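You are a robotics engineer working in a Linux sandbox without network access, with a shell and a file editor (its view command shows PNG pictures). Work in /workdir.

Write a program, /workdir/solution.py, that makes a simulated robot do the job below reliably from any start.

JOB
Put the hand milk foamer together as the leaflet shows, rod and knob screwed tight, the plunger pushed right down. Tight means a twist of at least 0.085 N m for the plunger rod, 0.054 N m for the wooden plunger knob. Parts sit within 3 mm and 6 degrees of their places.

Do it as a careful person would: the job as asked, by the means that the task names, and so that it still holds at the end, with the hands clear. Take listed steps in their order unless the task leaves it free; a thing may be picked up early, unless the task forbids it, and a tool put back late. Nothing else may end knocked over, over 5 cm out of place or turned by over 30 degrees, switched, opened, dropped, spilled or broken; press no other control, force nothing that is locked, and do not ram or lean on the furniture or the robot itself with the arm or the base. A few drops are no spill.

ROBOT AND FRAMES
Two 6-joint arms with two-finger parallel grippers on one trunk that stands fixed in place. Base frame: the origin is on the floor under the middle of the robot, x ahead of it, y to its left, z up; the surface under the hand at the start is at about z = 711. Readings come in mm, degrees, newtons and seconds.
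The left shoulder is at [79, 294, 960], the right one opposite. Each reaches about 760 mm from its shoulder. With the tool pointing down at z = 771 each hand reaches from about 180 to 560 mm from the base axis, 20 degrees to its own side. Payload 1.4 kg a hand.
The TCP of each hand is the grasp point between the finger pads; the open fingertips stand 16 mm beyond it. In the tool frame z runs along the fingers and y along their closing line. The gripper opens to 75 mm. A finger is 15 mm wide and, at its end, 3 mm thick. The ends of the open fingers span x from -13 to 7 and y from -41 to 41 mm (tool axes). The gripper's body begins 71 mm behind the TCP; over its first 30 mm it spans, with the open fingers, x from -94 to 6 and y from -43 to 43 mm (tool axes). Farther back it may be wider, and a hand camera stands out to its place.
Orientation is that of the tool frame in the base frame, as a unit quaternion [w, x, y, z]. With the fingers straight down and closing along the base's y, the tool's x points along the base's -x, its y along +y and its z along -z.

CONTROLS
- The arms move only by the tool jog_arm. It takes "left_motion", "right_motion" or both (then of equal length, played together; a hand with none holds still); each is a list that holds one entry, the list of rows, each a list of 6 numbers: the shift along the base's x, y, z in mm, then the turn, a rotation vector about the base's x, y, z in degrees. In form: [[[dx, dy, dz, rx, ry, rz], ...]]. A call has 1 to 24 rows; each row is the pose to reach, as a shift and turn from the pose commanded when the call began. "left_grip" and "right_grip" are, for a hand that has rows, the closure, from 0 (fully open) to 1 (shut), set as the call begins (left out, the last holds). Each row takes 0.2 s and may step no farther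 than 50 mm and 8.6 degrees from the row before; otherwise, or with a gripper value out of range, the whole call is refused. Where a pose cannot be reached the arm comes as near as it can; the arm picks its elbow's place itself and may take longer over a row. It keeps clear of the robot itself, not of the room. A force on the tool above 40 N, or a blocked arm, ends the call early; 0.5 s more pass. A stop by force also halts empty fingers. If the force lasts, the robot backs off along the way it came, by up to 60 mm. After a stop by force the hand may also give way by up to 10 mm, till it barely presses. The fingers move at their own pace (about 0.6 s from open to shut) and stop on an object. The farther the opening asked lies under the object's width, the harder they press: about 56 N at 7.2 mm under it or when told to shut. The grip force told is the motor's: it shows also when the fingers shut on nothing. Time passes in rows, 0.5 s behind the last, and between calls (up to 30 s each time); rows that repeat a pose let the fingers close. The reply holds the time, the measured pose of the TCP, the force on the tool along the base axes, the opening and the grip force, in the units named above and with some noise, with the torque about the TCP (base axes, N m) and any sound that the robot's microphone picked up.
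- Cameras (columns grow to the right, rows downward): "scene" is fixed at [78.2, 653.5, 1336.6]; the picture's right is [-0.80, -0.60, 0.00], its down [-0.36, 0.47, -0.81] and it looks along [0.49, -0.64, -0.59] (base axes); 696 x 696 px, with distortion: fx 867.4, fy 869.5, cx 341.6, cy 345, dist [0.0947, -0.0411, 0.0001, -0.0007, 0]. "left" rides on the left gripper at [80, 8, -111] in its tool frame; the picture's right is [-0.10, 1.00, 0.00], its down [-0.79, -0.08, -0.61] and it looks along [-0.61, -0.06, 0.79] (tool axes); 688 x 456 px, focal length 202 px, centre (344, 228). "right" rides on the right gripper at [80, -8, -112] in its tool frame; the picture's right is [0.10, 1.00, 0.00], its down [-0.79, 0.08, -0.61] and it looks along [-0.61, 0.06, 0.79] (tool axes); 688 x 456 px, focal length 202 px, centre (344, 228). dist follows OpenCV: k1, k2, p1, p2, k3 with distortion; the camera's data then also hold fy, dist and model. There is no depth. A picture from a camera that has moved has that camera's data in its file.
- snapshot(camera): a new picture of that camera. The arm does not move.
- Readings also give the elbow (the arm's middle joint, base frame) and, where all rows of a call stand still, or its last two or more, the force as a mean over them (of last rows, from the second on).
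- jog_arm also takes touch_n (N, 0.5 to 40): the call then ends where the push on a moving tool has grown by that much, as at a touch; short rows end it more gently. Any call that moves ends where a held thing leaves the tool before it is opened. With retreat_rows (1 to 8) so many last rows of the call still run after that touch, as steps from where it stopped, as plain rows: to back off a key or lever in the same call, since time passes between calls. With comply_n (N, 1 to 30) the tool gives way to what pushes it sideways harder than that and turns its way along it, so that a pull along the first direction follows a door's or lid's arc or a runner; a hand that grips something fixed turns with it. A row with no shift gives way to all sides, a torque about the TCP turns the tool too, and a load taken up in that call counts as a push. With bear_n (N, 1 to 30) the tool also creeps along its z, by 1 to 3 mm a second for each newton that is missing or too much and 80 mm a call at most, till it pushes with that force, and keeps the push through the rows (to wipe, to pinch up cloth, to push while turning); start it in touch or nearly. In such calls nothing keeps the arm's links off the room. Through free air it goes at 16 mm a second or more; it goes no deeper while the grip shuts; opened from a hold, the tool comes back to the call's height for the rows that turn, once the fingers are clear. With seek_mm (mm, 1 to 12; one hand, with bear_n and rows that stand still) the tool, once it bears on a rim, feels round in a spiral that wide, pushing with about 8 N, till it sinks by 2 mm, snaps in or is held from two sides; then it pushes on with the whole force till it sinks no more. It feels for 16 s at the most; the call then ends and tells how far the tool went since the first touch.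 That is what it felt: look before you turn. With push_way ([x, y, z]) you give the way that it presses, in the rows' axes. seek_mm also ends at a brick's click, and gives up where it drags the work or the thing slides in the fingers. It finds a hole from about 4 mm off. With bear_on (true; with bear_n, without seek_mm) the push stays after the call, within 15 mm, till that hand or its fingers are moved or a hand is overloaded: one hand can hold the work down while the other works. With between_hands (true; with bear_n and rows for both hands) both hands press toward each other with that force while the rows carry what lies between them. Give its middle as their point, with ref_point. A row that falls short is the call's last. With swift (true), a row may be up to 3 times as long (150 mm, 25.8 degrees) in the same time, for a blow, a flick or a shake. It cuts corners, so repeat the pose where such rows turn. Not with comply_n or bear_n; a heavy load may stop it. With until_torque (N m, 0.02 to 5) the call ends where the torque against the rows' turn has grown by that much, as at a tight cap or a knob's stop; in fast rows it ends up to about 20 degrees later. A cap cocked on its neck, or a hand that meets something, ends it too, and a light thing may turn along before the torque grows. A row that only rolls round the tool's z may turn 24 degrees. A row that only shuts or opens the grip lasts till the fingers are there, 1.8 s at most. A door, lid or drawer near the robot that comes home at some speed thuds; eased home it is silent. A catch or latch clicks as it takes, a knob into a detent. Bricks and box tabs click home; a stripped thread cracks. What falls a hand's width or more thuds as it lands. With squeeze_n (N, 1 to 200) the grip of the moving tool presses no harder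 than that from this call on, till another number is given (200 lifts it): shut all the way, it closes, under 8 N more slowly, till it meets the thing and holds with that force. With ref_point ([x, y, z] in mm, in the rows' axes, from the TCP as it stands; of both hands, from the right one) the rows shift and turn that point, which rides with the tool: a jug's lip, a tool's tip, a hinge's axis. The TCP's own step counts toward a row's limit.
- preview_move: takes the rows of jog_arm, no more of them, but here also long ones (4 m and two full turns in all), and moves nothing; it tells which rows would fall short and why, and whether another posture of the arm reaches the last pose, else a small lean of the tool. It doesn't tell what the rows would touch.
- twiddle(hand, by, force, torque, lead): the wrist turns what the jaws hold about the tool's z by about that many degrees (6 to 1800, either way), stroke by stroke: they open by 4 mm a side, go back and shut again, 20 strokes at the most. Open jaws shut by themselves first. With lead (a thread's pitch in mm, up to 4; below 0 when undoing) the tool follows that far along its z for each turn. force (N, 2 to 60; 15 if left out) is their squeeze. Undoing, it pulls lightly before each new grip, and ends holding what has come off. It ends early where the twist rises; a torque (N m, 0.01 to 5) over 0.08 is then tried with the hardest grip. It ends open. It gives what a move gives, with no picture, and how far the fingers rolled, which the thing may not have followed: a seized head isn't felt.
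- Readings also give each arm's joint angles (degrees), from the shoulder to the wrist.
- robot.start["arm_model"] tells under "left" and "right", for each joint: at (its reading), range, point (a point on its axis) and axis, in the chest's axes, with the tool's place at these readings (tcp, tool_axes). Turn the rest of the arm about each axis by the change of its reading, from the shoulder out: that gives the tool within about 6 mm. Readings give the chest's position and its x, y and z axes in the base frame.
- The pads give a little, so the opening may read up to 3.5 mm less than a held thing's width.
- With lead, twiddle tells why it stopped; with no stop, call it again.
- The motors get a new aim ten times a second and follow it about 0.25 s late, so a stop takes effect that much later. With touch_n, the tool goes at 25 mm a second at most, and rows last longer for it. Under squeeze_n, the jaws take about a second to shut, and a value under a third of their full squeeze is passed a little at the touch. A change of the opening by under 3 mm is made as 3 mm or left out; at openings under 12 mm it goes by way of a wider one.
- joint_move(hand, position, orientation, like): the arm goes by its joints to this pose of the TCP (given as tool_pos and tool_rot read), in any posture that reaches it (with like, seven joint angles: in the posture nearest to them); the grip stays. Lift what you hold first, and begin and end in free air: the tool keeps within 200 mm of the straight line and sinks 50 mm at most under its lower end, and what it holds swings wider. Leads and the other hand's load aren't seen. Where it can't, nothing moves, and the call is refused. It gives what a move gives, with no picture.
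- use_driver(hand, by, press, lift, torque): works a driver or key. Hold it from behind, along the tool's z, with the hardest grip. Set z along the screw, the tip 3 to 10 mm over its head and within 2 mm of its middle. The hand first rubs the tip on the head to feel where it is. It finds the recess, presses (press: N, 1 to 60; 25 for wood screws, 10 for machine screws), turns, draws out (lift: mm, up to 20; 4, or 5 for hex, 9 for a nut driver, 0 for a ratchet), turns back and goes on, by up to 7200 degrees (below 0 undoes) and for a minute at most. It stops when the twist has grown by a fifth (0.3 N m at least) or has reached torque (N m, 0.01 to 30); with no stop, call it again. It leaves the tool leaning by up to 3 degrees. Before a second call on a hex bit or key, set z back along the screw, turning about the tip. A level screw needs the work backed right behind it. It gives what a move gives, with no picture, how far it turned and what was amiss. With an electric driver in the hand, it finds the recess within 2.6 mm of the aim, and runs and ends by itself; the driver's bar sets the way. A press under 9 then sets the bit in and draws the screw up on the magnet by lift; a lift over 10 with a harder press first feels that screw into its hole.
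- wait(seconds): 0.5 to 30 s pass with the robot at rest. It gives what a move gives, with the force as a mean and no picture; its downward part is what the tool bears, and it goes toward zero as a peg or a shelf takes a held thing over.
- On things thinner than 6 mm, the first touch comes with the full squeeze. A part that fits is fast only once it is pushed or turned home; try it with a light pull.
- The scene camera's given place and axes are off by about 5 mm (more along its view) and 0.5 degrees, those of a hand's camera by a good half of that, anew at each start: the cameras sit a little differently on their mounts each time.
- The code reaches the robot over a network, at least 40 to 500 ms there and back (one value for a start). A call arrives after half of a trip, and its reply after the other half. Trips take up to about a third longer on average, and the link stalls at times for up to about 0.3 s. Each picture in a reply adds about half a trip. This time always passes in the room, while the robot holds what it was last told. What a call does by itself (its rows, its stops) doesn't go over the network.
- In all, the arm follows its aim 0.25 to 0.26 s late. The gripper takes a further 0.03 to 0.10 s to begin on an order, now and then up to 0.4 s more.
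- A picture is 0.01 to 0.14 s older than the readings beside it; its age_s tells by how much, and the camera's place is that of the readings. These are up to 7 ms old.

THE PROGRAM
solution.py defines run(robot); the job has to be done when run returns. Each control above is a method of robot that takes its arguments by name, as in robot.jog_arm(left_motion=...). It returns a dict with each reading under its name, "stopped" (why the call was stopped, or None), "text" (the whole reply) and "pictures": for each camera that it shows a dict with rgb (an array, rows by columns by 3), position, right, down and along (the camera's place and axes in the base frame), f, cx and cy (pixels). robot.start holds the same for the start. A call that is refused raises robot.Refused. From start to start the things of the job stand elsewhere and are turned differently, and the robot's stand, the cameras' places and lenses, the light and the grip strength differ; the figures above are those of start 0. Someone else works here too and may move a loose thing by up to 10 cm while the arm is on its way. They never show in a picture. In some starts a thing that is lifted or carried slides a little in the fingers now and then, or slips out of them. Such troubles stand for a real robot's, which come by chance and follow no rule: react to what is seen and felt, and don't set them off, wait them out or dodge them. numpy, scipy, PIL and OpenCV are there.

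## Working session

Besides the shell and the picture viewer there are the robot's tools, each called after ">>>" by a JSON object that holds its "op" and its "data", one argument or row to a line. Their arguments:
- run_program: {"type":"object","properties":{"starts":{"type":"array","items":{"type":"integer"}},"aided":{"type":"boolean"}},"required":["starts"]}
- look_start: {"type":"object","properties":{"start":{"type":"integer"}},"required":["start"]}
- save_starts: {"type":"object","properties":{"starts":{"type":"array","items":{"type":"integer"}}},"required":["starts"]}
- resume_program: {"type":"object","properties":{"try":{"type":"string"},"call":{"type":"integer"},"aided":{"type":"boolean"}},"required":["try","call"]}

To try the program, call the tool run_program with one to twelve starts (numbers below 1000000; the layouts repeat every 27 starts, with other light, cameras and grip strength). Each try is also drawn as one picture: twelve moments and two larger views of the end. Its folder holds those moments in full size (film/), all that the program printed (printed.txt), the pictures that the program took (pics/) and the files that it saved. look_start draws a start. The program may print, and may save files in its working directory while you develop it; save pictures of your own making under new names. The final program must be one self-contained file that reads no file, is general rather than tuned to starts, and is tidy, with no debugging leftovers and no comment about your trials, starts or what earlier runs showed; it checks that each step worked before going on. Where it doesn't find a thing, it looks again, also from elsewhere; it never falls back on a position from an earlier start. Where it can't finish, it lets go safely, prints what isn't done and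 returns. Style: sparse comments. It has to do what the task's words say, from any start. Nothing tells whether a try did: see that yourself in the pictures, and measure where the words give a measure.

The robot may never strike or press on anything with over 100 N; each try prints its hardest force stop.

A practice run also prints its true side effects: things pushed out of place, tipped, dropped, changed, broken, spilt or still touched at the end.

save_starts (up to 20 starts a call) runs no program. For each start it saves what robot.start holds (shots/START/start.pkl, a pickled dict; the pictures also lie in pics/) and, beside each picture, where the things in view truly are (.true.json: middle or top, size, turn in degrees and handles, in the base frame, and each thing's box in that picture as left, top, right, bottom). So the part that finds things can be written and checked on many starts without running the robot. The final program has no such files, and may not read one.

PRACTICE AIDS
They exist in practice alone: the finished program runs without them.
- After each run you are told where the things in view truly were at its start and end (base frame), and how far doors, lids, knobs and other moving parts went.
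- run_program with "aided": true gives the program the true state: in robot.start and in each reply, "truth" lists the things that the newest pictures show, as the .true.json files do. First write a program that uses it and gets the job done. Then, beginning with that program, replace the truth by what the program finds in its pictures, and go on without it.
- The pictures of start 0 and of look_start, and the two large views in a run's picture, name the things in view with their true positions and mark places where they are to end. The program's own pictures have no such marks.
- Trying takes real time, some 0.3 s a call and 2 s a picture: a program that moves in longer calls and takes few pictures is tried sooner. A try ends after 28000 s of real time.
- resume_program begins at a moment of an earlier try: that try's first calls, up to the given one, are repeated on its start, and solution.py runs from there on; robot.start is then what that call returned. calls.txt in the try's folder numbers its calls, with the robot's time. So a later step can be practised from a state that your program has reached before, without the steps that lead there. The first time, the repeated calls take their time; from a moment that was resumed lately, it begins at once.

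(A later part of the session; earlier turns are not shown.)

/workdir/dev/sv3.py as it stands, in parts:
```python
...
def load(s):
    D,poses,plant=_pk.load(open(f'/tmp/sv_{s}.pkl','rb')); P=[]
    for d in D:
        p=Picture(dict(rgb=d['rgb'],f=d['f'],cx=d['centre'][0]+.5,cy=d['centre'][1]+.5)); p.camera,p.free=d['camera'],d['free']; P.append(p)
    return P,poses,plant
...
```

>>> {"op": "run_program", "data": {
  "starts": [123,135,137,152,155,157,158,159,161],
  "aided": true
}}

```text
start 123: the program ran to its end; ended at 1100 s after 607 calls; force stops 0; side effects: hf lid on the floor; picture: runs/036_start123/film.png
truly, at the start (base frame, mm): copper beaker holder middle [540.0, 30.0, 758.0], turned 81.0 degrees; foamer beaker middle [569.0, 203.0, 768.0], turned -88.0 degrees; plunger foot plate middle [434.0, 83.0, 729.0], turned -28.0 degrees; black mesh disc middle [459.0, -95.0, 735.0], turned -87.0 degrees; blue spacer middle [509.0, 185.0, 716.0], turned -141.0 degrees; red mesh disc middle [464.0, -187.0, 735.0], turned -87.0 degrees; copper foamer lid middle [424.0, 256.0, 724.0], turned -140.0 degrees; plunger rod middle [565.0, -62.0, 783.0], turned -90.0 degrees; wooden plunger knob middle [436.0, -291.0, 723.0], turned 68.0 degrees; disc rest middle [462.0, -141.0, 726.0], turned -87.0 degrees; pebble middle [588.0, -150.0, 797.0], turned -4.0 degrees; bamboo plant middle [630.0, -187.0, 1018.0], turned -80.0 degrees; pebble middle [588.0, -210.0, 797.0], turned -70.0 degrees; pebble middle [610.0, -143.0, 798.0], turned -12.0 degrees; rod stand middle [565.0, -62.0, 722.0], turned -90.0 degrees; pebble middle [610.0, -218.0, 797.0], turned -75.0 degrees
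truly, at the end (base frame, mm): copper beaker holder middle [425.0, -387.0, 758.0], turned 46.0 degrees; foamer beaker middle [412.0, -399.0, 774.0], turned -170.0 degrees; red mesh disc middle [412.0, -398.0, 747.0], turned -142.0 degrees; copper foamer lid middle [411.0, -119.0, 13.0], turned 8.0 degrees; plunger rod middle [412.0, -399.0, 816.0], turned -105.0 degrees; wooden plunger knob middle [436.0, -291.0, 723.0], turned 68.0 degrees; disc rest middle [461.0, -140.0, 726.0], turned -87.0 degrees; bamboo plant middle [630.0, -187.0, 1018.0], turned -80.0 degrees; pebble middle [588.0, -150.0, 797.0], turned -4.0 degrees; pebble middle [632.0, -210.0, 798.0], turned -47.0 degrees; pebble middle [610.0, -143.0, 798.0], turned -12.0 degrees; pebble middle [646.0, -192.0, 798.0], turned 54.0 degrees; pebble middle [632.0, -150.0, 798.0], turned -73.0 degrees; pebble middle [646.0, -169.0, 797.0], turned 15.0 degrees
FAILED the lid over the rod: the lid cannot be seen standing on the table
real 1504 sim 1099.7 calls 607

start 135: the program ran to its end; ended at 353 s after 154 calls; force stops 0; side effects: none; picture: runs/036_start135/film.png
truly, at the start (base frame, mm): copper beaker holder middle [563.0, 164.0, 758.0], turned -8.0 degrees; foamer beaker middle [513.0, 299.0, 768.0], turned 4.0 degrees; plunger foot plate middle [420.0, 278.0, 729.0], turned 51.0 degrees; black mesh disc middle [422.0, 25.0, 735.0], turned -89.0 degrees; blue spacer middle [409.0, 109.0, 716.0], turned -12.0 degrees; red mesh disc middle [423.0, -67.0, 735.0], turned -89.0 degrees; copper foamer lid middle [520.0, 59.0, 724.0], turned -79.0 degrees; plunger rod middle [565.0, -12.0, 783.0], turned -90.0 degrees; wooden plunger knob middle [467.0, -151.0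, 723.0], turned -9.0 degrees; disc rest middle [423.0, -21.0, 726.0], turned -89.0 degrees; pebble middle [588.0, -160.0, 797.0], turned -70.0 degrees; pebble middle [574.0, -142.0, 798.0], turned 42.0 degrees; pebble middle [610.0, -168.0, 797.0], turned -75.0 degrees; pebble middle [574.0, -119.0, 798.0], turned -61.0 degrees; pebble middle [632.0, -160.0, 798.0], turned -47.0 degrees; rod stand middle [565.0, -12.0, 722.0], turned -90.0 degrees
truly, at the end (base frame, mm): copper beaker holder middle [484.0, 188.0, 758.0], turned 9.0 degrees; foamer beaker middle [466.0, 186.0, 773.0], turned -9.0 degrees; plunger foot plate middle [420.0, 278.0, 729.0], turned 51.0 degrees; black mesh disc middle [422.0, 25.0, 735.0], turned -89.0 degrees; blue spacer middle [409.0, 109.0, 716.0], turned -12.0 degrees; red mesh disc middle [423.0, -67.0, 735.0], turned -89.0 degrees; copper foamer lid middle [520.0, 59.0, 724.0], turned -79.0 degrees; plunger rod middle [565.0, -12.0, 783.0], turned -90.0 degrees; wooden plunger knob middle [467.0, -151.0, 723.0], turned -9.0 degrees; pebble middle [588.0, -160.0, 797.0], turned -70.0 degrees; pebble middle [574.0, -142.0, 798.0], turned 42.0 degrees; pebble middle [610.0, -168.0, 797.0], turned -75.0 degrees; pebble middle [574.0, -119.0, 798.0], turned -61.0 degrees; bamboo plant middle [630.0, -137.0, 1018.0], turned -80.0 degrees; pebble middle [632.0, -160.0, 798.0], turned -47.0 degrees; pebble middle [588.0, -100.0, 797.0], turned -4.0 degrees
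FAILED the beaker in the holder: the beaker cannot be seen in its place
real 444 sim 353.2 calls 154

start 137: the program ran to its end; ended at 1177 s after 704 calls; force stops 0; side effects: none; picture: runs/036_start137/film.png
truly, at the start (base frame, mm): copper beaker holder middle [538.0, 85.0, 758.0], turned 172.0 degrees; foamer beaker middle [560.0, 194.0, 768.0], turned -95.0 degrees; plunger foot plate middle [433.0, 84.0, 729.0], turned -92.0 degrees; black mesh disc middle [475.0, -85.0, 735.0], turned -91.0 degrees; blue spacer middle [409.0, -133.0, 716.0], turned -97.0 degrees; red mesh disc middle [473.0, -177.0, 735.0], turned -91.0 degrees; copper foamer lid middle [443.0, 183.0, 724.0], turned -123.0 degrees; plunger rod middle [600.0, -99.0, 783.0], turned -113.0 degrees; wooden plunger knob middle [491.0, -269.0, 723.0], turned -62.0 degrees; disc rest middle [474.0, -131.0, 726.0], turned -91.0 degrees; pebble middle [588.0, -200.0, 797.0], turned -4.0 degrees; bamboo plant middle [630.0, -237.0, 1018.0], turned -80.0 degrees; pebble middle [610.0, -193.0, 798.0], turned -12.0 degrees; pebble middle [588.0, -260.0, 797.0], turned -70.0 degrees; pebble middle [632.0, -200.0, 798.0], turned -73.0 degrees; pebble middle [610.0, -268.0, 797.0], turned -75.0 degrees
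truly, at the end (base frame, mm): copper beaker holder middle [408.0, -356.0, 758.0], turned 116.0 degrees; foamer beaker middle [416.0, -371.0, 773.0], turned 175.0 degrees; plunger foot plate middle [416.0, -371.0, 739.0], turned 36.0 degrees; black mesh disc middle [415.0, -371.0, 732.0], turned -17.0 degrees; blue spacer middle [415.0, -371.0, 740.0], turned 50.0 degrees; red mesh disc middle [415.0, -370.0, 747.0], turned -19.0 degrees; copper foamer lid middle [416.0, -370.0, 836.0], turned -175.0 degrees; plunger rod middle [416.0, -371.0, 816.0], turned 34.0 degrees; wooden plunger knob middle [416.0, -371.0, 887.0], turned 10.0 degrees; pebble middle [610.0, -268.0, 797.0], turned -74.0 degrees; bamboo plant middle [631.0, -237.0, 1018.0], turned -80.0 degrees; pebble middle [588.0, -200.0, 797.0], turned -4.0 degrees; disc rest middle [474.0, -131.0, 726.0], turned -91.0 degrees; pebble middle [610.0, -193.0, 798.0], turned -12.0 degrees; pebble middle [646.0, -242.0, 798.0], turned 54.0 degrees; pebble middle [632.0, -200.0, 798.0], turned -73.0 degrees
ALL DONE
real 2028 sim 1176.9 calls 704

start 152: the program ran to its end; ended at 1432 s after 793 calls; force stops 0; side effects: none; picture: runs/036_start152/film.png
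truly, at the start (base frame, mm): copper beaker holder middle [574.0, -12.0, 758.0], turned -41.0 degrees; foamer beaker middle [591.0, 104.0, 768.0], turned -24.0 degrees; plunger foot plate middle [421.0, -24.0, 729.0], turned 98.0 degrees; black mesh disc middle [451.0, -105.0, 735.0], turned -92.0 degrees; blue spacer middle [480.0, 47.0, 716.0], turned -100.0 degrees; red mesh disc middle [447.0, -197.0, 735.0], turned -92.0 degrees; copper foamer lid middle [425.0, 143.0, 724.0], turned -115.0 degrees; plunger rod middle [565.0, -112.0, 783.0], turned -90.0 degrees; wooden plunger knob middle [454.0, -349.0, 723.0], turned -94.0 degrees; disc rest middle [449.0, -151.0, 726.0], turned -92.0 degrees; pebble middle [574.0, -219.0, 798.0], turned -61.0 degrees; pebble middle [588.0, -200.0, 797.0], turned -4.0 degrees; bamboo plant middle [630.0, -237.0, 1018.0], turned -80.0 degrees; pebble middle [588.0, -260.0, 797.0], turned -70.0 degrees; pebble middle [610.0, -193.0, 798.0], turned -12.0 degrees; pebble middle [610.0, -268.0, 797.0], turned -75.0 degrees
truly, at the end (base frame, mm): copper beaker holder middle [425.0, -434.0, 758.0], turned -66.0 degrees; foamer beaker middle [417.0, -418.0, 774.0], turned -111.0 degrees; plunger foot plate middle [416.0, -418.0, 739.0], turned 50.0 degrees; black mesh disc middle [417.0, -418.0, 732.0], turned -135.0 degrees; blue spacer middle [416.0, -418.0, 740.0], turned -50.0 degrees; red mesh disc middle [416.0, -418.0, 747.0], turned -69.0 degrees; copper foamer lid middle [417.0, -418.0, 836.0], turned 170.0 degrees; plunger rod middle [416.0, -418.0, 816.0], turned -49.0 degrees; wooden plunger knob middle [416.0, -418.0, 887.0], turned -28.0 degrees; pebble middle [574.0, -242.0, 798.0], turned 42.0 degrees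; pebble middle [588.0, -260.0, 797.0], turned -70.0 degrees; pebble middle [574.0, -219.0, 798.0], turned -61.0 degrees; disc rest middle [449.0, -151.0, 726.0], turned -92.0 degrees; pebble middle [610.0, -268.0, 797.0], turned -75.0 degrees; bamboo plant middle [630.0, -237.0, 1018.0], turned -80.0 degrees; pebble middle [588.0, -200.0, 797.0], turned -4.0 degrees
ALL DONE
real 2343 sim 1432.3 calls 793

start 155: the program ran to its end; ended at 1787 s after 840 calls; force stops 0; side effects: none; picture: runs/036_start155/film.png
truly, at the start (base frame, mm): copper beaker holder middle [584.0, 96.0, 758.0], turned -70.0 degrees; foamer beaker middle [561.0, 216.0, 768.0], turned -12.0 degrees; plunger foot plate middle [422.0, 58.0, 729.0], turned -63.0 degrees; black mesh disc middle [450.0, -40.0, 735.0], turned -81.0 degrees; blue spacer middle [486.0, 40.0, 716.0], turned -29.0 degrees; red mesh disc middle [464.0, -131.0, 735.0], turned -81.0 degrees; copper foamer lid middle [448.0, 192.0, 724.0], turned -82.0 degrees; plunger rod middle [558.0, -31.0, 783.0], turned -113.0 degrees; wooden plunger knob middle [469.0, -204.0, 723.0], turned -93.0 degrees; disc rest middle [457.0, -85.0, 726.0], turned -81.0 degrees; pebble middle [574.0, -169.0, 798.0], turned -61.0 degrees; pebble middle [574.0, -192.0, 798.0], turned 42.0 degrees; pebble middle [588.0, -150.0, 797.0], turned -4.0 degrees; bamboo plant middle [630.0, -187.0, 1018.0], turned -80.0 degrees; pebble middle [588.0, -210.0, 797.0], turned -70.0 degrees; pebble middle [610.0, -143.0, 798.0], turned -12.0 degrees
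truly, at the end (base frame, mm): copper beaker holder middle [411.0, -342.0, 758.0], turned -88.0 degrees; foamer beaker middle [410.0, -324.0, 773.0], turned -98.0 degrees; black mesh disc middle [410.0, -323.0, 732.0], turned 4.0 degrees; red mesh disc middle [410.0, -323.0, 747.0], turned -1.0 degrees; copper foamer lid middle [410.0, -324.0, 836.0], turned -126.0 degrees; plunger rod middle [409.0, -323.0, 816.0], turned 28.0 degrees; wooden plunger knob middle [409.0, -323.0, 887.0], turned 48.0 degrees; pebble middle [574.0, -192.0, 798.0], turned 42.0 degrees; pebble middle [588.0, -210.0, 797.0], turned -70.0 degrees; pebble middle [574.0, -169.0, 798.0], turned -61.0 degrees; pebble middle [610.0, -218.0, 797.0], turned -75.0 degrees; bamboo plant middle [630.0, -187.0, 1018.0], turned -80.0 degrees; pebble middle [588.0, -150.0, 797.0], turned -4.0 degrees; pebble middle [632.0, -210.0, 798.0], turned -47.0 degrees; disc rest middle [456.0, -86.0, 726.0], turned -81.0 degrees; pebble middle [610.0, -143.0, 798.0], turned -12.0 degrees
ALL DONE
real 2698 sim 1787.3 calls 840

start 157: the program ran to its end; ended at 1379 s after 724 calls; force stops 0; side effects: none; picture: runs/036_start157/film.png
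truly, at the start (base frame, mm): copper beaker holder middle [526.0, 43.0, 758.0], turned 107.0 degrees; foamer beaker middle [537.0, 159.0, 768.0], turned -39.0 degrees; plunger foot plate middle [358.0, 58.0, 729.0], turned -117.0 degrees; black mesh disc middle [410.0, -82.0, 735.0], turned -103.0 degrees; blue spacer middle [501.0, -75.0, 716.0], turned 141.0 degrees; red mesh disc middle [390.0, -172.0, 735.0], turned -103.0 degrees; copper foamer lid middle [423.0, 152.0, 724.0], turned -111.0 degrees; plunger rod middle [560.0, -69.0, 783.0], turned -108.0 degrees; wooden plunger knob middle [411.0, -333.0, 723.0], turned -133.0 degrees; disc rest middle [400.0, -127.0, 726.0], turned -103.0 degrees; pebble middle [524.0, -219.0, 798.0], turned -61.0 degrees; pebble middle [538.0, -200.0, 797.0], turned -4.0 degrees; pebble middle [524.0, -242.0, 798.0], turned 42.0 degrees; bamboo plant middle [580.0, -237.0, 1018.0], turned -80.0 degrees; pebble middle [560.0, -193.0, 798.0], turned -12.0 degrees; pebble middle [538.0, -260.0, 797.0], turned -70.0 degrees
truly, at the end (base frame, mm): copper beaker holder middle [379.0, -420.0, 758.0], turned 43.0 degrees; foamer beaker middle [366.0, -433.0, 774.0], turned -69.0 degrees; black mesh disc middle [365.0, -433.0, 732.0], turned -94.0 degrees; blue spacer middle [365.0, -432.0, 740.0], turned 129.0 degrees; red mesh disc middle [365.0, -433.0, 747.0], turned -106.0 degrees; copper foamer lid middle [365.0, -433.0, 836.0], turned 175.0 degrees; plunger rod middle [365.0, -433.0, 816.0], turned -59.0 degrees; wooden plunger knob middle [365.0, -433.0, 887.0], turned -118.0 degrees; pebble middle [524.0, -242.0, 798.0], turned 42.0 degrees; pebble middle [538.0, -260.0, 797.0], turned -70.0 degrees; pebble middle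 [560.0, -268.0, 797.0], turned -75.0 degrees; bamboo plant middle [580.0, -237.0, 1018.0], turned -80.0 degrees; pebble middle [582.0, -260.0, 798.0], turned -47.0 degrees; pebble middle [560.0, -193.0, 798.0], turned -12.0 degrees; disc rest middle [400.0, -127.0, 726.0], turned -103.0 degrees; pebble middle [596.0, -242.0, 798.0], turned 54.0 degrees
ALL DONE
real 2192 sim 1378.6 calls 724

start 158: the program ran to its end; ended at 1147 s after 660 calls; force stops 0; side effects: none; picture: runs/036_start158/film.png
truly, at the start (base frame, mm): copper beaker holder middle [555.0, 93.0, 758.0], turned -8.0 degrees; foamer beaker middle [567.0, 197.0, 768.0], turned 21.0 degrees; plunger foot plate middle [460.0, 180.0, 729.0], turned 13.0 degrees; black mesh disc middle [445.0, 55.0, 735.0], turned -86.0 degrees; blue spacer middle [570.0, 283.0, 716.0], turned -100.0 degrees; red mesh disc middle [451.0, -36.0, 735.0], turned -86.0 degrees; copper foamer lid middle [464.0, 284.0, 724.0], turned 158.0 degrees; plunger rod middle [532.0, -9.0, 783.0], turned -89.0 degrees; wooden plunger knob middle [462.0, -194.0, 723.0], turned -41.0 degrees; disc rest middle [448.0, 9.0, 726.0], turned -86.0 degrees; pebble middle [574.0, -119.0, 798.0], turned -61.0 degrees; pebble middle [574.0, -142.0, 798.0], turned 42.0 degrees; rod stand middle [532.0, -9.0, 722.0], turned -89.0 degrees; pebble middle [588.0, -160.0, 797.0], turned -70.0 degrees; bamboo plant middle [630.0, -137.0, 1018.0], turned -80.0 degrees; pebble middle [610.0, -93.0, 798.0], turned -12.0 degrees
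truly, at the end (base frame, mm): copper beaker holder middle [430.0, -292.0, 758.0], turned -41.0 degrees; foamer beaker middle [416.0, -281.0, 774.0], turned -47.0 degrees; red mesh disc middle [415.0, -282.0, 747.0], turned 72.0 degrees; copper foamer lid middle [416.0, -282.0, 836.0], turned 88.0 degrees; plunger rod middle [415.0, -282.0, 816.0], turned -22.0 degrees; wooden plunger knob middle [415.0, -282.0, 887.0], turned 24.0 degrees; pebble middle [588.0, -160.0, 797.0], turned -70.0 degrees; pebble middle [574.0, -142.0, 798.0], turned 42.0 degrees; pebble middle [610.0, -168.0, 797.0], turned -75.0 degrees; pebble middle [574.0, -119.0, 798.0], turned -61.0 degrees; bamboo plant middle [630.0, -137.0, 1018.0], turned -80.0 degrees
ALL DONE
real 1926 sim 1146.9 calls 660

start 159: the program ran to its end; ended at 1410 s after 728 calls; force stops 0; side effects: none; picture: runs/036_start159/film.png
truly, at the start (base frame, mm): copper beaker holder middle [553.0, 66.0, 758.0], turned 18.0 degrees; foamer beaker middle [539.0, 216.0, 768.0], turned 44.0 degrees; plunger foot plate middle [431.0, 27.0, 729.0], turned 159.0 degrees; black mesh disc middle [482.0, -89.0, 735.0], turned -93.0 degrees; blue spacer middle [610.0, -35.0, 716.0], turned -160.0 degrees; red mesh disc middle [476.0, -181.0, 735.0], turned -93.0 degrees; copper foamer lid middle [435.0, 206.0, 724.0], turned 179.0 degrees; plunger rod middle [556.0, -101.0, 783.0], turned -82.0 degrees; wooden plunger knob middle [470.0, -287.0, 723.0], turned 82.0 degrees; disc rest middle [479.0, -135.0, 726.0], turned -93.0 degrees; pebble middle [574.0, -219.0, 798.0], turned -61.0 degrees; pebble middle [574.0, -242.0, 798.0], turned 42.0 degrees; pebble middle [588.0, -200.0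, 797.0], turned -4.0 degrees; bamboo plant middle [630.0, -237.0, 1018.0], turned -80.0 degrees; pebble middle [588.0, -260.0, 797.0], turned -70.0 degrees; pebble middle [610.0, -193.0, 798.0], turned -12.0 degrees
truly, at the end (base frame, mm): copper beaker holder middle [432.0, -400.0, 758.0], turned -32.0 degrees; foamer beaker middle [416.0, -391.0, 774.0], turned -29.0 degrees; plunger foot plate middle [416.0, -391.0, 739.0], turned -133.0 degrees; black mesh disc middle [416.0, -392.0, 732.0], turned -65.0 degrees; blue spacer middle [416.0, -391.0, 740.0], turned -16.0 degrees; red mesh disc middle [416.0, -391.0, 747.0], turned -66.0 degrees; copper foamer lid middle [416.0, -391.0, 836.0], turned 105.0 degrees; plunger rod middle [416.0, -391.0, 816.0], turned -17.0 degrees; wooden plunger knob middle [416.0, -391.0, 887.0], turned 157.0 degrees; pebble middle [574.0, -242.0, 798.0], turned 42.0 degrees; pebble middle [588.0, -260.0, 797.0], turned -70.0 degrees; pebble middle [574.0, -219.0, 798.0], turned -61.0 degrees; pebble middle [610.0, -268.0, 797.0], turned -75.0 degrees; bamboo plant middle [630.0, -237.0, 1018.0], turned -80.0 degrees; pebble middle [588.0, -200.0, 797.0], turned -4.0 degrees; disc rest middle [479.0, -135.0, 726.0], turned -94.0 degrees
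ALL DONE
real 2384 sim 1410.3 calls 728

start 161: the program ran to its end; ended at 1850 s after 933 calls; force stops 0; side effects: none; picture: runs/036_start161/film.png
truly, at the start (base frame, mm): copper beaker holder middle [633.0, 48.0, 758.0], turned -65.0 degrees; foamer beaker middle [576.0, 207.0, 768.0], turned -121.0 degrees; plunger foot plate middle [488.0, 117.0, 729.0], turned -111.0 degrees; black mesh disc middle [486.0, -31.0, 735.0], turned -90.0 degrees; blue spacer middle [537.0, 35.0, 716.0], turned 59.0 degrees; red mesh disc middle [486.0, -123.0, 735.0], turned -90.0 degrees; copper foamer lid middle [486.0, 251.0, 724.0], turned -2.0 degrees; plunger rod middle [613.0, -61.0, 783.0], turned -89.0 degrees; wooden plunger knob middle [496.0, -188.0, 723.0], turned -88.0 degrees; disc rest middle [486.0, -77.0, 726.0], turned -90.0 degrees; rod stand middle [613.0, -61.0, 722.0], turned -89.0 degrees; pebble middle [638.0, -210.0, 797.0], turned -70.0 degrees
truly, at the end (base frame, mm): copper beaker holder middle [460.0, -313.0, 758.0], turned -110.0 degrees; foamer beaker middle [465.0, -296.0, 774.0], turned -178.0 degrees; red mesh disc middle [465.0, -295.0, 747.0], turned 117.0 degrees; copper foamer lid middle [465.0, -295.0, 836.0], turned -77.0 degrees; plunger rod middle [465.0, -296.0, 816.0], turned 161.0 degrees; wooden plunger knob middle [465.0, -296.0, 887.0], turned -47.0 degrees; pebble middle [624.0, -192.0, 798.0], turned 42.0 degrees; pebble middle [638.0, -210.0, 797.0], turned -70.0 degrees; pebble middle [624.0, -168.0, 798.0], turned -61.0 degrees; disc rest middle [482.0, -76.0, 726.0], turned -87.0 degrees; pebble middle [660.0, -217.0, 797.0], turned -75.0 degrees; bamboo plant middle [680.0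, -187.0, 1018.0], turned -80.0 degrees; pebble middle [638.0, -150.0, 797.0], turned -4.0 degrees
ALL DONE
real 2796 sim 1849.6 calls 933
```

```bash
cd /workdir; cp -r src src_r36; python3 dev/cond.py 36 | cut -c1-420
```

```text
# 123 sv5 
  [18] JUMP holder (0,4,0) 0° s43 now (536,12,711) t0 @(537,13,711)
   29:hol.r45 >(414,-400,711) 
  [51] LOCATE beaker True 1 (504,258,711) s1 m7 @(504,261,711)
  Setback: the beaker is not where it was
   61:bea.l15 >(419,-1,711) 90:bea.r15 p1 z5 m66| 124:bla.l30 p1 z9 m88| 157:spa.l0 p1 z14 m100| 199:red.r30 p2 z24 m94| 230:rod.r30 C.62/.29[11] C.11/.69[33] p2 z35 m78| ~210,l,0 ~50,l,20 
  [409] JUMP plate (2,-3,0) 0° s50 now (446,77,711) t0 @(448,80,711)
   .15r308 .23r306 .15r305 445:pla.r30 p1 z5 m-| 490:lid.r45 
  [491] STOP stopped in row 15 (right hand): the held thing left the tool; the commanded pose is now the measure
  [491] heard: thud, thud
  Setback: the right hand was stopped on its way
  Setback: the lid slipped out of the fingers
  [509] LOCATE lid False 6 (336,122,711) s45 m72 @(411,-119,0)
  [523] LOCATE lid False 6 (336,122,711) s45 m- @(411,-119,0)
  Setback: the lid cannot be seen standing on the table
  [537] LOCATE lid False 6 (336,122,711) s45 m- @(411,-119,0)
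  [551] LOCATE lid False 6 (336,122,711) s45 m- @(411,-119,0)
  Setback: the lid cannot be seen standing on the table
  [565] LOCATE lid False 6 (336,122,711) s45 m- @(411,-119,0)
  [579] LOCATE lid False 6 (336,122,711) s45 m- @(411,-119,0)
  Setback: the lid cannot be seen standing on the table
  [593] LOCATE lid False 6 (336,122,711) s45 m- @(411,-119,0)
  [607] LOCATE lid False 6 (336,122,711) s45 m- @(411,-119,0)
  Setback: the lid cannot be seen standing on the table
  FAILED the lid over the rod: the lid cannot be seen standing on the table
# 135 sv5 26:hol.l30 >(468,184,711) 56:bea.l15 
  [100] JUMP holder (2,10,0) 0° s12 now (468,195,711) t0 @(467,185,711)
  [100] LOCATE beaker False 6 (468,195,716) s24 m- @(466,186,716)
  Setback: the beaker cannot be seen in its place
  [101] JUMP holder (-2,-9,0) 0° s36 now (466,186,711) t0 @(467,185,711)
  [102] LOCATE holder False 1 (466,186,711) s34 m- @(467,185,711)
  [104] LOCATE holder False 1 (466,186,711) s34 m- @(467,185,711)
  [118] LOCATE beaker False 6 (465,185,716) s24 m- @(466,186,716)
  Setback: the beaker cannot be seen in its place
  [120] LOCATE holder False 1 (465,185,711) s34 m- @(467,185,711)
  [122] LOCATE holder False 1 (465,185,711) s36 m- @(467,185,711)
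  [136] JUMP holder (4,7,0) 0° s13 now (469,192,711) t0 @(467,185,711)
  [136] LOCATE beaker False 6 (469,192,716) s24 m- @(466,186,716)
  Setback: the beaker cannot be seen in its place
  [137] JUMP holder (-4,-7,0) 0° s34 now (465,185,711) t0 @(467,185,711)
  [138] LOCATE holder False 1 (465,185,711) s35 m- @(467,185,711)
  [140] LOCATE holder False 1 (465,185,711) s36 m- @(467,185,711)
  [154] JUMP holder (4,10,0) 0° s13 now (469,195,711) t0 @(467,185,711)
  [154] LOCATE beaker False 6 (470,195,716) s24 m- @(466,186,716)
  Setback: the beaker cannot be seen in its place
  FAILED the beaker in the holder: the beaker cannot be seen in its place
# 137 sv4 
  [18] JUMP holder (0,7,0) 0° s48 now (553,87,711) t0 @(555,83,711)
   25:hol.r30 >(415,-372,711) 55:bea.l15 >(417,3,711) 
  [68] JUMP beaker (3,3,0) 0° s26 now (417,5,711) t0 @(417,3,711)
   79:bea.r15 p1 z5 m62| 113:pla.r15 >(412,-260,711) 131:bla.r0 p1 z9 m70| 163:spa.r0 p1 z14 m93| 193:red.r0 p4 z24 m82| 
  [253] JUMP stand (0,-4,0) 0° s46 now (599,-102,711) t0 @(600,-99,711)
   264:rod.r45 
  [277] JUMP plate (4,-3,0) 0° s55 now (414,-264,711) t0 @(415,-262,712)t3
  [289] JUMP plate (6,-2,0) 0° s55 now (420,-265,711) t0 @(422,-264,711)t3
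   C.19/.59[30] p1 z35 m78| ~210,r,0 
  [380] JUMP plate (3,2,0) 0° s42 now (440,-252,711) t0 @(442,-250,711)
  [418] JUMP plate (2,3,0) 0° s42 now (448,-241,711) t0 @(451,-241,711)
   ~50,r,20 
  [430] JUMP plate (6,0,0) 0° s33 now (454,-241,711) t0 @(457,-240,711)
   .18r4 .23r353 .20r20 464:pla.r30 p1 z5 m-| 500:lid.r45 p1 z73 m63| 548:kno.r15 C.00/.81[57] p1 z130 m78| ~210,r,0 
  [590] JUMP holder (0,-6,0) 0° s47 now (412,-374,711) t0 @(415,-372,711)
  [600] JUMP holder (-1,-6,0) 0° s48 now (411,-373,711) t0 @(415,-372,711)
   .12r336 .08r336 
  ALL DONE
# 152 sv5 25:hol.r45 >(418,-418,711) 57:bea.l30 >(417,58,711) 84:bea.r15 p1 z5 m64| 122:pla.r0 >(413,-288,711) 142:bla.r0 p2 z9 m64| 195:spa.r30 p1 z14 m76| 226:red.r0 p7 z24 m93| 339:rod.r30 
  [352] JUMP plate (6,0,0) 0° s51 now (418,-291,711) t0 @(414,-288,713)t2
  [363] JUMP plate (4,0,0) 0° s53 now (422,-291,711) t0 @(420,-288,711)t2
   C.19/.63[33] p1 z35 m74| ~210,r,0 
  [492] JUMP plate (5,5,0) 0° s30 now (451,-272,711) t0 @(450,-268,711)
   ~40,r,20 
  [504] JUMP plate (3,-2,0) 0° s44 now (453,-271,711) t0 @(452,-268,711)
   .17r276 .19r275 .29r273 .28r264 550:pla.r30 m7 p1 z5 m-| 595:lid.r30 p1 z73 m66| 631:kno.r0 C.15/.62[55] p1 z130 m95| ~210,r,0 .14r21 .15r21 
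  ALL DONE
# 155 sv6 
  [18] JUMP holder (2,-6,0) 0° s47 now (582,109,711) t0 @(578,112,711)
   25:hol.r45 >(413,-325,711) 57:bea.l30 >(566,73,711) 90:bea.r45 p1 z5 m84| 129:pla.r15 >(471,-426,711) 152:bla.r0 p6 z9 m100| 242:spa.r30 
  [276] LOCATE spacer False 6 (472,-425,725) s41 m- @(470,-425,725)
   p1 z14 m-| 288:red.r0 
  [310] JUMP plate (-5,1,0) 0° s39 now (471,-424,711) t0 @(469,-425,711)
  [313] JUMP plate (-6,1,0) 0° s37 now (468,-423,711) t0 @(469,-425,711)
   p1 z24 m96| 323:rod.r30 C.45/.66[29] p1 z35 m97| ~210,r,0 ~None .06r321 .06r321 .05r320 .06r319 .07r319 .09r319 .08r318 .07r318 .09r318 578:pla.r15 p1 z5 m-| 620:lid.r45 p1 z73 m79| 672:kno.r15 C.61/.02[21] C.00/.83[58] p2 z130 m91| ~210,r,0 
  [826] JUMP holder (-1,-7,0) 0° s46 now (411,-324,711) t0 @(411,-325,711)
   .16r20 .12r20 
  ALL DONE
# 157 sv6 25:hol.r30 >(368,-432,711) 57:bea.r45 p1 z5 m84| 94:pla.r0 >(366,-268,711) 115:bla.r0 p2 z9 m100| 165:spa.r0 p4 z14 m81| 229:red.r0 p2 z24 m98| 269:rod.r30 C.27/.65[31] p1 z35 m81| ~210,r,0 ~60,r,20 .24r26 .21r25 .17r23 459:pla.r15 p1 z5 m-| 499:lid.r30 p1 z73 m84| 537:kno.r0 C.56/.00[21] C.37/.00[21] C.05/.57[58] p3 z130 m100| ~210,r,0 .08r301 .09r301 
  ALL DONE
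# 158 sv4 
  [18] JUMP holder (-3,2,0) 0° s43 now (533,100,711) t0 @(538,95,711)
   25:hol.r45 >(417,-281,711) 53:bea.l30 >(417,-131,711) 84:bea.r0 p1 z5 m60| 116:bla.l0 p1 z9 m97| 143:spa.l15 p1 z14 m93| 167:red.l15 p1 z24 m94| 197:rod.l30 C.09/.67[30] p1 z35 m81| ~210,l,0 ~70,l,20 
  [353] JUMP plate (-3,-5,0) 0° s46 now (457,188,711) t0 @(458,184,711)
   .18r252 .16r250 377:pla.r45 p1 z5 m-| 420:lid.l0 >(418,173,711) 443:lid.r30 p1 z73 m70| 487:kno.r0 C.00/.00[21] C.00/.47[57] p2 z130 m98| ~210,r,0 .10r46 .08r46 
  ALL DONE
# 159 sv3 29:hol.r45 >(419,-392,711) 59:bea.l30 >(537,25,711) 90:bea.r30 p1 z5 m73| 126:pla.r15 >(412,-255,711) 144:bla.r15 p1 z9 m99| 176:spa.r45 p1 z14 m89| 204:red.r0 p2 z24 m96| 239:rod.r30 C.32/.66[30] p1 z35 m77| ~210,r,0 
  Setback: the plate has crept to the edge of the table
   358:pla.r15 >(411,-124,711) 
  Setback: there was no room to turn the rod
   ~210,r,0 
  [397] JUMP plate (-4,-4,0) 0° s36 now (407,-128,711) t0 @(405,-127,711)
   ~90,r,20 
  [427] JUMP plate (-4,-9,0) 0° s38 now (400,-133,711) t0 @(398,-134,711)
  Setback: the plate has crept to the edge of the table
   439:pla.r15 >(411,-255,711) 
  Setback: there was no room to turn the rod
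   ~210,r,0 ~70,r,20 
  [464] JUMP plate (-3,-4,0) 0° s37 now (409,-258,711) t0 @(409,-260,711)
   .23r123 
  [474] JUMP plate (-5,-8,0) 0° s42 now (405,-267,711) t0 @(404,-268,711)
   .19r122 490:pla.r30 p1 z5 m-| 536:lid.r45 p1 z73 m76| 571:kno.r15 C.00/.80[56] p1 z130 m92| ~210,r,0 .15r174 .14r174 
  ALL DONE
# 161 sv9 26:hol.l45 >(555,-13,711) 
  Setback: the holder is still too far away
   61:hol.r30 >(461,-328,711) 
  [83] LOCATE beaker True 1 (613,142,711) s2 m9 @(608,139,711)
  Setback: the beaker is not where it was
   93:bea.l30 >(464,50,711) 
  [114] JUMP beaker (5,1,0) 0° s31 now (468,56,711) t0 @(464,50,711)
   122:bea.r30 p1 z5 m63| 
  [152] JUMP plate (5,2,0) 0° s49 now (492,124,711) t0 @(488,117,711)
   166:pla.r45 >(510,-435,711) 189:bla.r15 
  [228] JUMP plate (0,7,0) 0° s48 now (511,-423,711) t0 @(511,-428,711)
   p2 z9 m63| 239:spa.r45 p4 z14 m61| 306:red.r15 p4 z24 m70| 372:rod.r45 C.27/.60[32] p1 z35 m90| ~None 
  [416] STOP stopped in row 6 (right hand): the held thing left the tool; the commanded pose is now the measured
  Setback: the plate slipped out of the fingers
  [433] LOCATE plate True 6 (501,-417,711) s52 m69 @(500,-423,711)
   ~170,r,15 
  [454] JUMP plate (3,5,0) 0° s33 now (502,-416,711) t0 @(501,-424,711)
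   ~None .17r331 .11r330 610:pla.r30 m18 p1 z5 m-| 651:lid.l0 >(467,91,711) 675:lid.r30 p1 z73 m75| 714:kno.r15 C.38/.01[21] C.00/.80[58] p2 z130 m76| ~210,r,0 
  Setback: the holder has crept to the edge of the table
  [764] JUMP holder (4,-5,0) 0° s42 now (460,-322,711) t1 @(459,-327,711)
   771:hol.r0 >(466,-297,711) 
  Setback: there was no room to turn the knob
   ~190,r,15 .14r151 .15r152 
  ALL DONE
```

```bash
cd /workdir && grep -v 'stops so far' runs/036_start135/trace.txt | sed -n 1,22p | cut -c1-170; cat dev/lv.py | head -40; python3 - <<'E'
import pickle
log,L=pickle.load(open('/workdir/runs/036_start135/log.pkl','rb'))
for l in L:
    if 78<=l['n']<=104: print(l['n'],l['side'],l['cam'][:3,3].round(),{k:round(v,2) for k,v in l['seen'].items() if k in('beaker','holder','handle')},l['score'])
E
```

```text
== cp 0 0 finding the parts t=0
[15] survey err 1 1 2 5 5 3 3 2 2 1 3 bounds (382,626,347)
== cp 15 1 setting out the holder t=38.4
[26] took holder han l30 w 17.1 tilt3 m49 s35 @(538,168,723)t2
[28] brought (463,186,726) tilt1 m37 s43 @(466,185,722)t4
[43] down holder (469,182,711) (467,184,711) @(468,184,711)
== cp 43 2 the beaker in the holder t=115.7
[56] took beaker bea l15 w 59.5 tilt1 m67 s33 @(508,299,729)t1
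[58] brought (463,188,766) tilt1 m50 s24 @(467,187,763)t2
[68]  w0.5 bea b(-1.5,0.7,42.5) t(-1,0,40) m51,40 s36 @(468,185,711)
[78]  w1.2 bea b(-1.7,0.3,34.5) t(0,0,32) m55,57 s26 @(467,185,711)
[80]  w1.2 bea b(-1.9,0.2,27.6) t(0,-0,25) m51,56 s26 @(467,185,711)
[82]  w1.5 bea b(-1.3,0.2,6.8) t(-1,1,5) m54,56 s24 @(467,185,711)
[100] JUMP holder (2,10,0) 0° s12 now (468,195,711) t0 @(467,185,711)
[100] LOCATE beaker False 6 (468,195,716) s24 m- @(466,186,716)
Setback: the beaker cannot be seen in its place
[101] JUMP holder (-2,-9,0) 0° s36 now (466,186,711) t0 @(467,185,711)
[102] LOCATE holder False 1 (466,186,711) s34 m- @(467,185,711)
[104] LOCATE holder False 1 (466,186,711) s34 m- @(467,185,711)
[118] LOCATE beaker False 6 (465,185,716) s24 m- @(466,186,716)
Setback: the beaker cannot be seen in its place
[120] LOCATE holder False 1 (465,185,711) s34 m- @(467,185,711)
"""lv.py run:start n,n,.. [zoom] [focus thing] [nodots]: overlays from the LOOKS log"""
import sys
exec(open('/workdir/dev/off.py').read().split("\nif __na"+"me__")[0])
class FB:
    def __init__(s,n,T): s.name,s.shape,s.T=n,SHAPES[n],T
    def pose(s): return s.T
class FW:
    edges_of=World.edges_of; unhidden=staticmethod(World.unhidden)
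    def __init__(s,l): s.b=[FB(n,T) for n,T in l['poses'].items()]; s.l=l
    def present(s): return s.b
    def camera(s): return s.l['cam']
def lk(r): return _pk.load(open(rundir(r)+'/log.pkl','rb'))[1]
def view(r,n,k=1,focus=None,dots=True,L=None,h=230):
    L=L or lk(r); l=min(L,key=lambda l:abs(l['n']-n)); p=Picture(shot(r,l['n'],l['side'])); p.mask_hand(l['mount'],l['width']); w=FW(l)
    c=np.array([344,200.]) if not focus else p.project(carry(inverse(l['cam']),carry(l['poses'][focus],[0,0,SHAPES[focus].height/2])))
    h=int(h/k); box=None if k==1 else (int(c[0])-h,int(c[1])-h,int(c[0])+h,int(c[1])+h)
    return overlay(w,w,p,box,k,dots=dots)[::-1,::-1],f"{r} {l['n']} "+' '.join(f'{a[:3]}{v:.1f}' for a,v in l['seen'].items() if a in (l['held']+[focus]))
if __name__=='__main__':
    ims=[];lab=[]
    for a in sys.argv[1:]:
        r,n,k,f,*d=a.split(','); i,t=view(r,int(n),float(k),f or None,not d); ims.append(i); lab.append(t)
    sheet(ims,lab,3 if ims[0].shape[1]<600 else 2)
78 left [362. 222. 936.] {'holder': np.float64(0.57), 'handle': np.float64(0.77), 'beaker': np.float64(0.55)} {'holder': np.float64(0.261550418884356)}
80 left [363. 222. 930.] {'holder': np.float64(0.56), 'handle': np.float64(0.71), 'beaker': np.float64(0.51)} {'holder': np.float64(0.25672515179198335)}
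82 left [361. 222. 908.] {'holder': np.float64(0.56), 'handle': np.float64(0.67), 'beaker': np.float64(0.54)} {'holder': np.float64(0.23750439810547325)}
85 left [359. 222. 953.] {'holder': np.float64(0.58), 'handle': np.float64(0.7), 'beaker': np.float64(0.55)} {'holder': np.float64(0.21633778866605155)}
86 left [360. 222. 954.] {'holder': np.float64(0.6), 'handle': np.float64(0.67), 'beaker': np.float64(0.52)} {'holder': np.float64(0.21921718951246127)}
88 left [ 283.  273. 1030.] {'holder': np.float64(0.71), 'handle': np.float64(0.87), 'beaker': np.float64(0.44)} {'holder': np.float64(0.2944287807919005)}
90 left [ 317.  252. 1057.] {'holder': np.float64(0.64), 'handle': np.float64(0.78), 'beaker': np.float64(0.27)} {'holder': np.float64(0.2530265898777241)}
92 left [ 254.  266. 1020.] {'holder': np.float64(0.63), 'handle': np.float64(0.59), 'beaker': np.float64(0.47)} {'holder': np.float64(0.2730793062811663)}
95 right [ 290. -271. 1023.] {} {'holder': np.float64(0.32762008367004664)}
97 right [ 322. -244. 1051.] {} {'holder': np.float64(0.12087834736761478)}
99 right [ 262. -267. 1016.] {} {'holder': None}
101 left [ 189.  391. 1056.] {} {'holder': np.float64(0.35966509842971045)}
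102 left [ 189.  391. 1057.] {} {'holder': np.float64(0.34329108072216485)}
103 left [ 189.  391. 1057.] {} {'holder': np.float64(0.3437637034859626)}
104 left [ 189.  391. 1057.] {} {'holder': np.float64(0.34400169609264664)}
```

```bash
cd /workdir && python3 dev/lv.py 36:135,85,2,beaker,n 36:135,85,2,beaker 36:135,88,3,beaker,n
```

```text
(no output)
```

View /workdir/view/a.png

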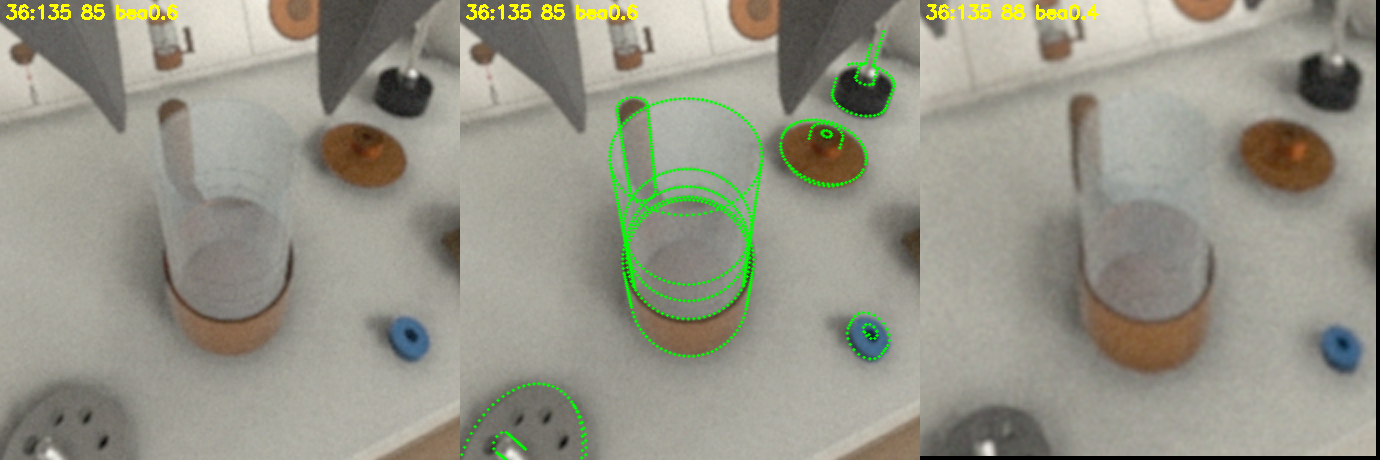

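```bash
cd /workdir && python3 - <<'E'
import pickle,numpy as np
for s,lo,hi,side,name in ((123,488,493,'right','lid'),(161,411,418,'right','plunger')):
    log=pickle.load(open(f'runs/036_start{s}/log.pkl','rb'))[0]
    for n,nm,kw,r in log[lo-1:hi]:
        print(n,nm,r.get('time'),r.get(side+'_tool_pos'),r.get(side+'_gripper_width'),(r.get('stopped') or '')[:40],{k:v for k,v in kw.items() if 'motion' not in k})
        if r.get('stopped'): print('    ',[[round(v) for v in row[:3]] for row in kw[side+'_motion'][0]])
        t=r.get('truth')
        for x in (t if isinstance(t,list) else []):
            if name in x['name'] and 'knob' not in x['name']: print('       ',x['name'][-5:],x['centre'],x.get('foot_top_z'),x.get('tilt'))
E
grep -v 'stops so far' runs/036_start161/trace.txt | grep -A12 'fitted rod' | cut -c1-150; grep 'stroke rod' runs/036_start161/trace.txt | cut -c1-150 | tail -5
```

```text
488 jog_arm 834.0 [422.8, 262.0, 752.8] 20.9  {'squeeze_n': 30, 'right_grip': 1.0}
        r lid [424.0, 256.0, 724.0] [711.0, 737.0] 0
489 jog_arm 836.4 [421.9, 259.3, 768.6] 20.9  {}
        r lid [423.0, 253.0, 739.0] [726.0, 753.0] 1
490 snapshot None None None  {'camera': 'right'}
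        r lid [423.0, 253.0, 739.0] [726.0, 753.0] 1
491 jog_arm 841.1 [336.3, 127.3, 770.0] 0.0 stopped in row 15 (right hand): the held {}
     [[-2, -3, -11], [-4, -4, -4], [-9, -9, -4], [-13, -15, -5], [-18, -22, -5], [-23, -31, -6], [-29, -40, -6], [-36, -50, -7], [-43, -61, -7], [-50, -73, -8], [-59, -86, -8], [-67, -100, -9], [-77, -115, -9], [-86, -130, -10], [-96, -146, -10], [-107, -163, -10], [-118, -180, -11], [-129, -199, -11], [-123, -193, 13], [-120, -190, 37], [-119, -189, 62], [-119, -190, 87], [-120, -192, 113], [-122, -197, 139]]
        r lid [355.0, 99.0, 55.0] [19.0, 90.0] 51
492 jog_arm 842.3 [336.4, 127.0, 769.7] 38.0  {'squeeze_n': 200, 'right_grip': 0.4933333333333333}
        r lid [411.0, -119.0, 13.0] [0.0, 26.0] 0
493 jog_arm 844.7 [337.0, 126.9, 817.3] 38.0  {}
        r lid [411.0, -119.0, 13.0] [0.0, 26.0] 0
411 jog_arm 805.7 [513.8, -419.3, 844.4] 28.0  {}
        plate [512.0, -425.0, 729.0] [711.0, 748.0] 0
        r rod [512.0, -425.0, 812.0] [746.0, 879.0] 0
412 snapshot None None None  {'camera': 'right'}
        plate [512.0, -425.0, 729.0] [711.0, 748.0] 0
        r rod [512.0, -425.0, 812.0] [746.0, 879.0] 0
413 jog_arm 808.5 [513.5, -418.7, 843.8] 28.0  {}
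        plate [512.0, -425.0, 729.0] [711.0, 748.0] 0
        r rod [512.0, -425.0, 812.0] [746.0, 879.0] 0
414 snapshot None None None  {'camera': 'right'}
        plate [512.0, -425.0, 729.0] [711.0, 748.0] 0
        r rod [512.0, -425.0, 812.0] [746.0, 879.0] 0
415 jog_arm 810.7 [513.5, -418.8, 843.8] 4.9  {'squeeze_n': 45, 'right_grip': 1.0}
        plate [512.0, -426.0, 730.0] [711.0, 748.0] 0
        r rod [512.0, -426.0, 812.0] [746.0, 879.0] 0
416 jog_arm 812.7 [513.4, -420.3, 870.8] 0.0 stopped in row 6 (right hand): the held  {}
     [[3, -1, 16], [3, -1, 21], [3, -1, 26], [3, -1, 31], [3, -1, 36], [3, -1, 36], [3, -1, 36], [3, -1, 36], [2, -1, 30]]
        plate [500.0, -423.0, 729.0] [711.0, 748.0] 0
        r rod [500.0, -423.0, 812.0] [746.0, 879.0] 0
417 jog_arm 813.9 [513.4, -419.9, 870.6] 22.0  {'squeeze_n': 200, 'right_grip': 0.704}
        plate [500.0, -423.0, 729.0] [711.0, 748.0] 0
        r rod [500.0, -423.0, 812.0] [746.0, 879.0] 0
418 jog_arm 816.6 [513.5, -419.8, 916.9] 22.0  {}
        plate [500.0, -423.0, 729.0] [711.0, 748.0] 0
        r rod [500.0, -423.0, 812.0] [746.0, 879.0] 0
[404] fitted rod (-0.1,0.1,34.6) t(0,0,35) m90 @(512,-425,746)
== cp 404 8 screwing the rod tight t=793.8
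[404] sweep rod None
  [416] STOP stopped in row 6 (right hand): the held thing left the tool; the commanded pose is now the measured one
Setback: the plate slipped out of the fingers
[433] LOCATE plate True 6 (501,-417,711) s52 m69 @(500,-423,711)
[433] sweep rod (170, 'right', '15')
[445]  stroke rod 7 170 tw0.04 z34.5 m77 s35 rel168 @(501,-424,745)
[454] JUMP plate (3,5,0) 0° s33 now (502,-416,711) t0 @(501,-424,711)
[454]  stroke rod 7 169 tw0.01 z34.1 m77 s33 rel1 @(501,-424,745)
[463]  stroke rod 7 169 tw0.04 z33.6 m74 s33 rel193 @(502,-425,744)
[473]  stroke rod 7 169 tw0.01 z33.1 m85 s21 rel25 @(504,-426,744)
[483]  stroke rod 7 169 tw0.04 z32.7 m68 s30 rel217 @(505,-427,744)
[561]  stroke rod 7 148 tw0.08 z28.7 m67 s33 rel339 @(514,-436,740)
[569]  stroke rod 7 140 tw-0.01 z28.8 m82 s36 rel338 @(515,-436,740)
[577]  stroke rod 7 109 tw0.13 z29.1 m70 s32 rel339 @(515,-439,740)
[587]  stroke rod 18.0 69 tw0.17 z28.9 m83 s32 rel331 @(515,-441,740)
[597]  stroke rod 18.0 70 tw0.11 z29.1 m69 s31 rel330 @(516,-443,740)
```

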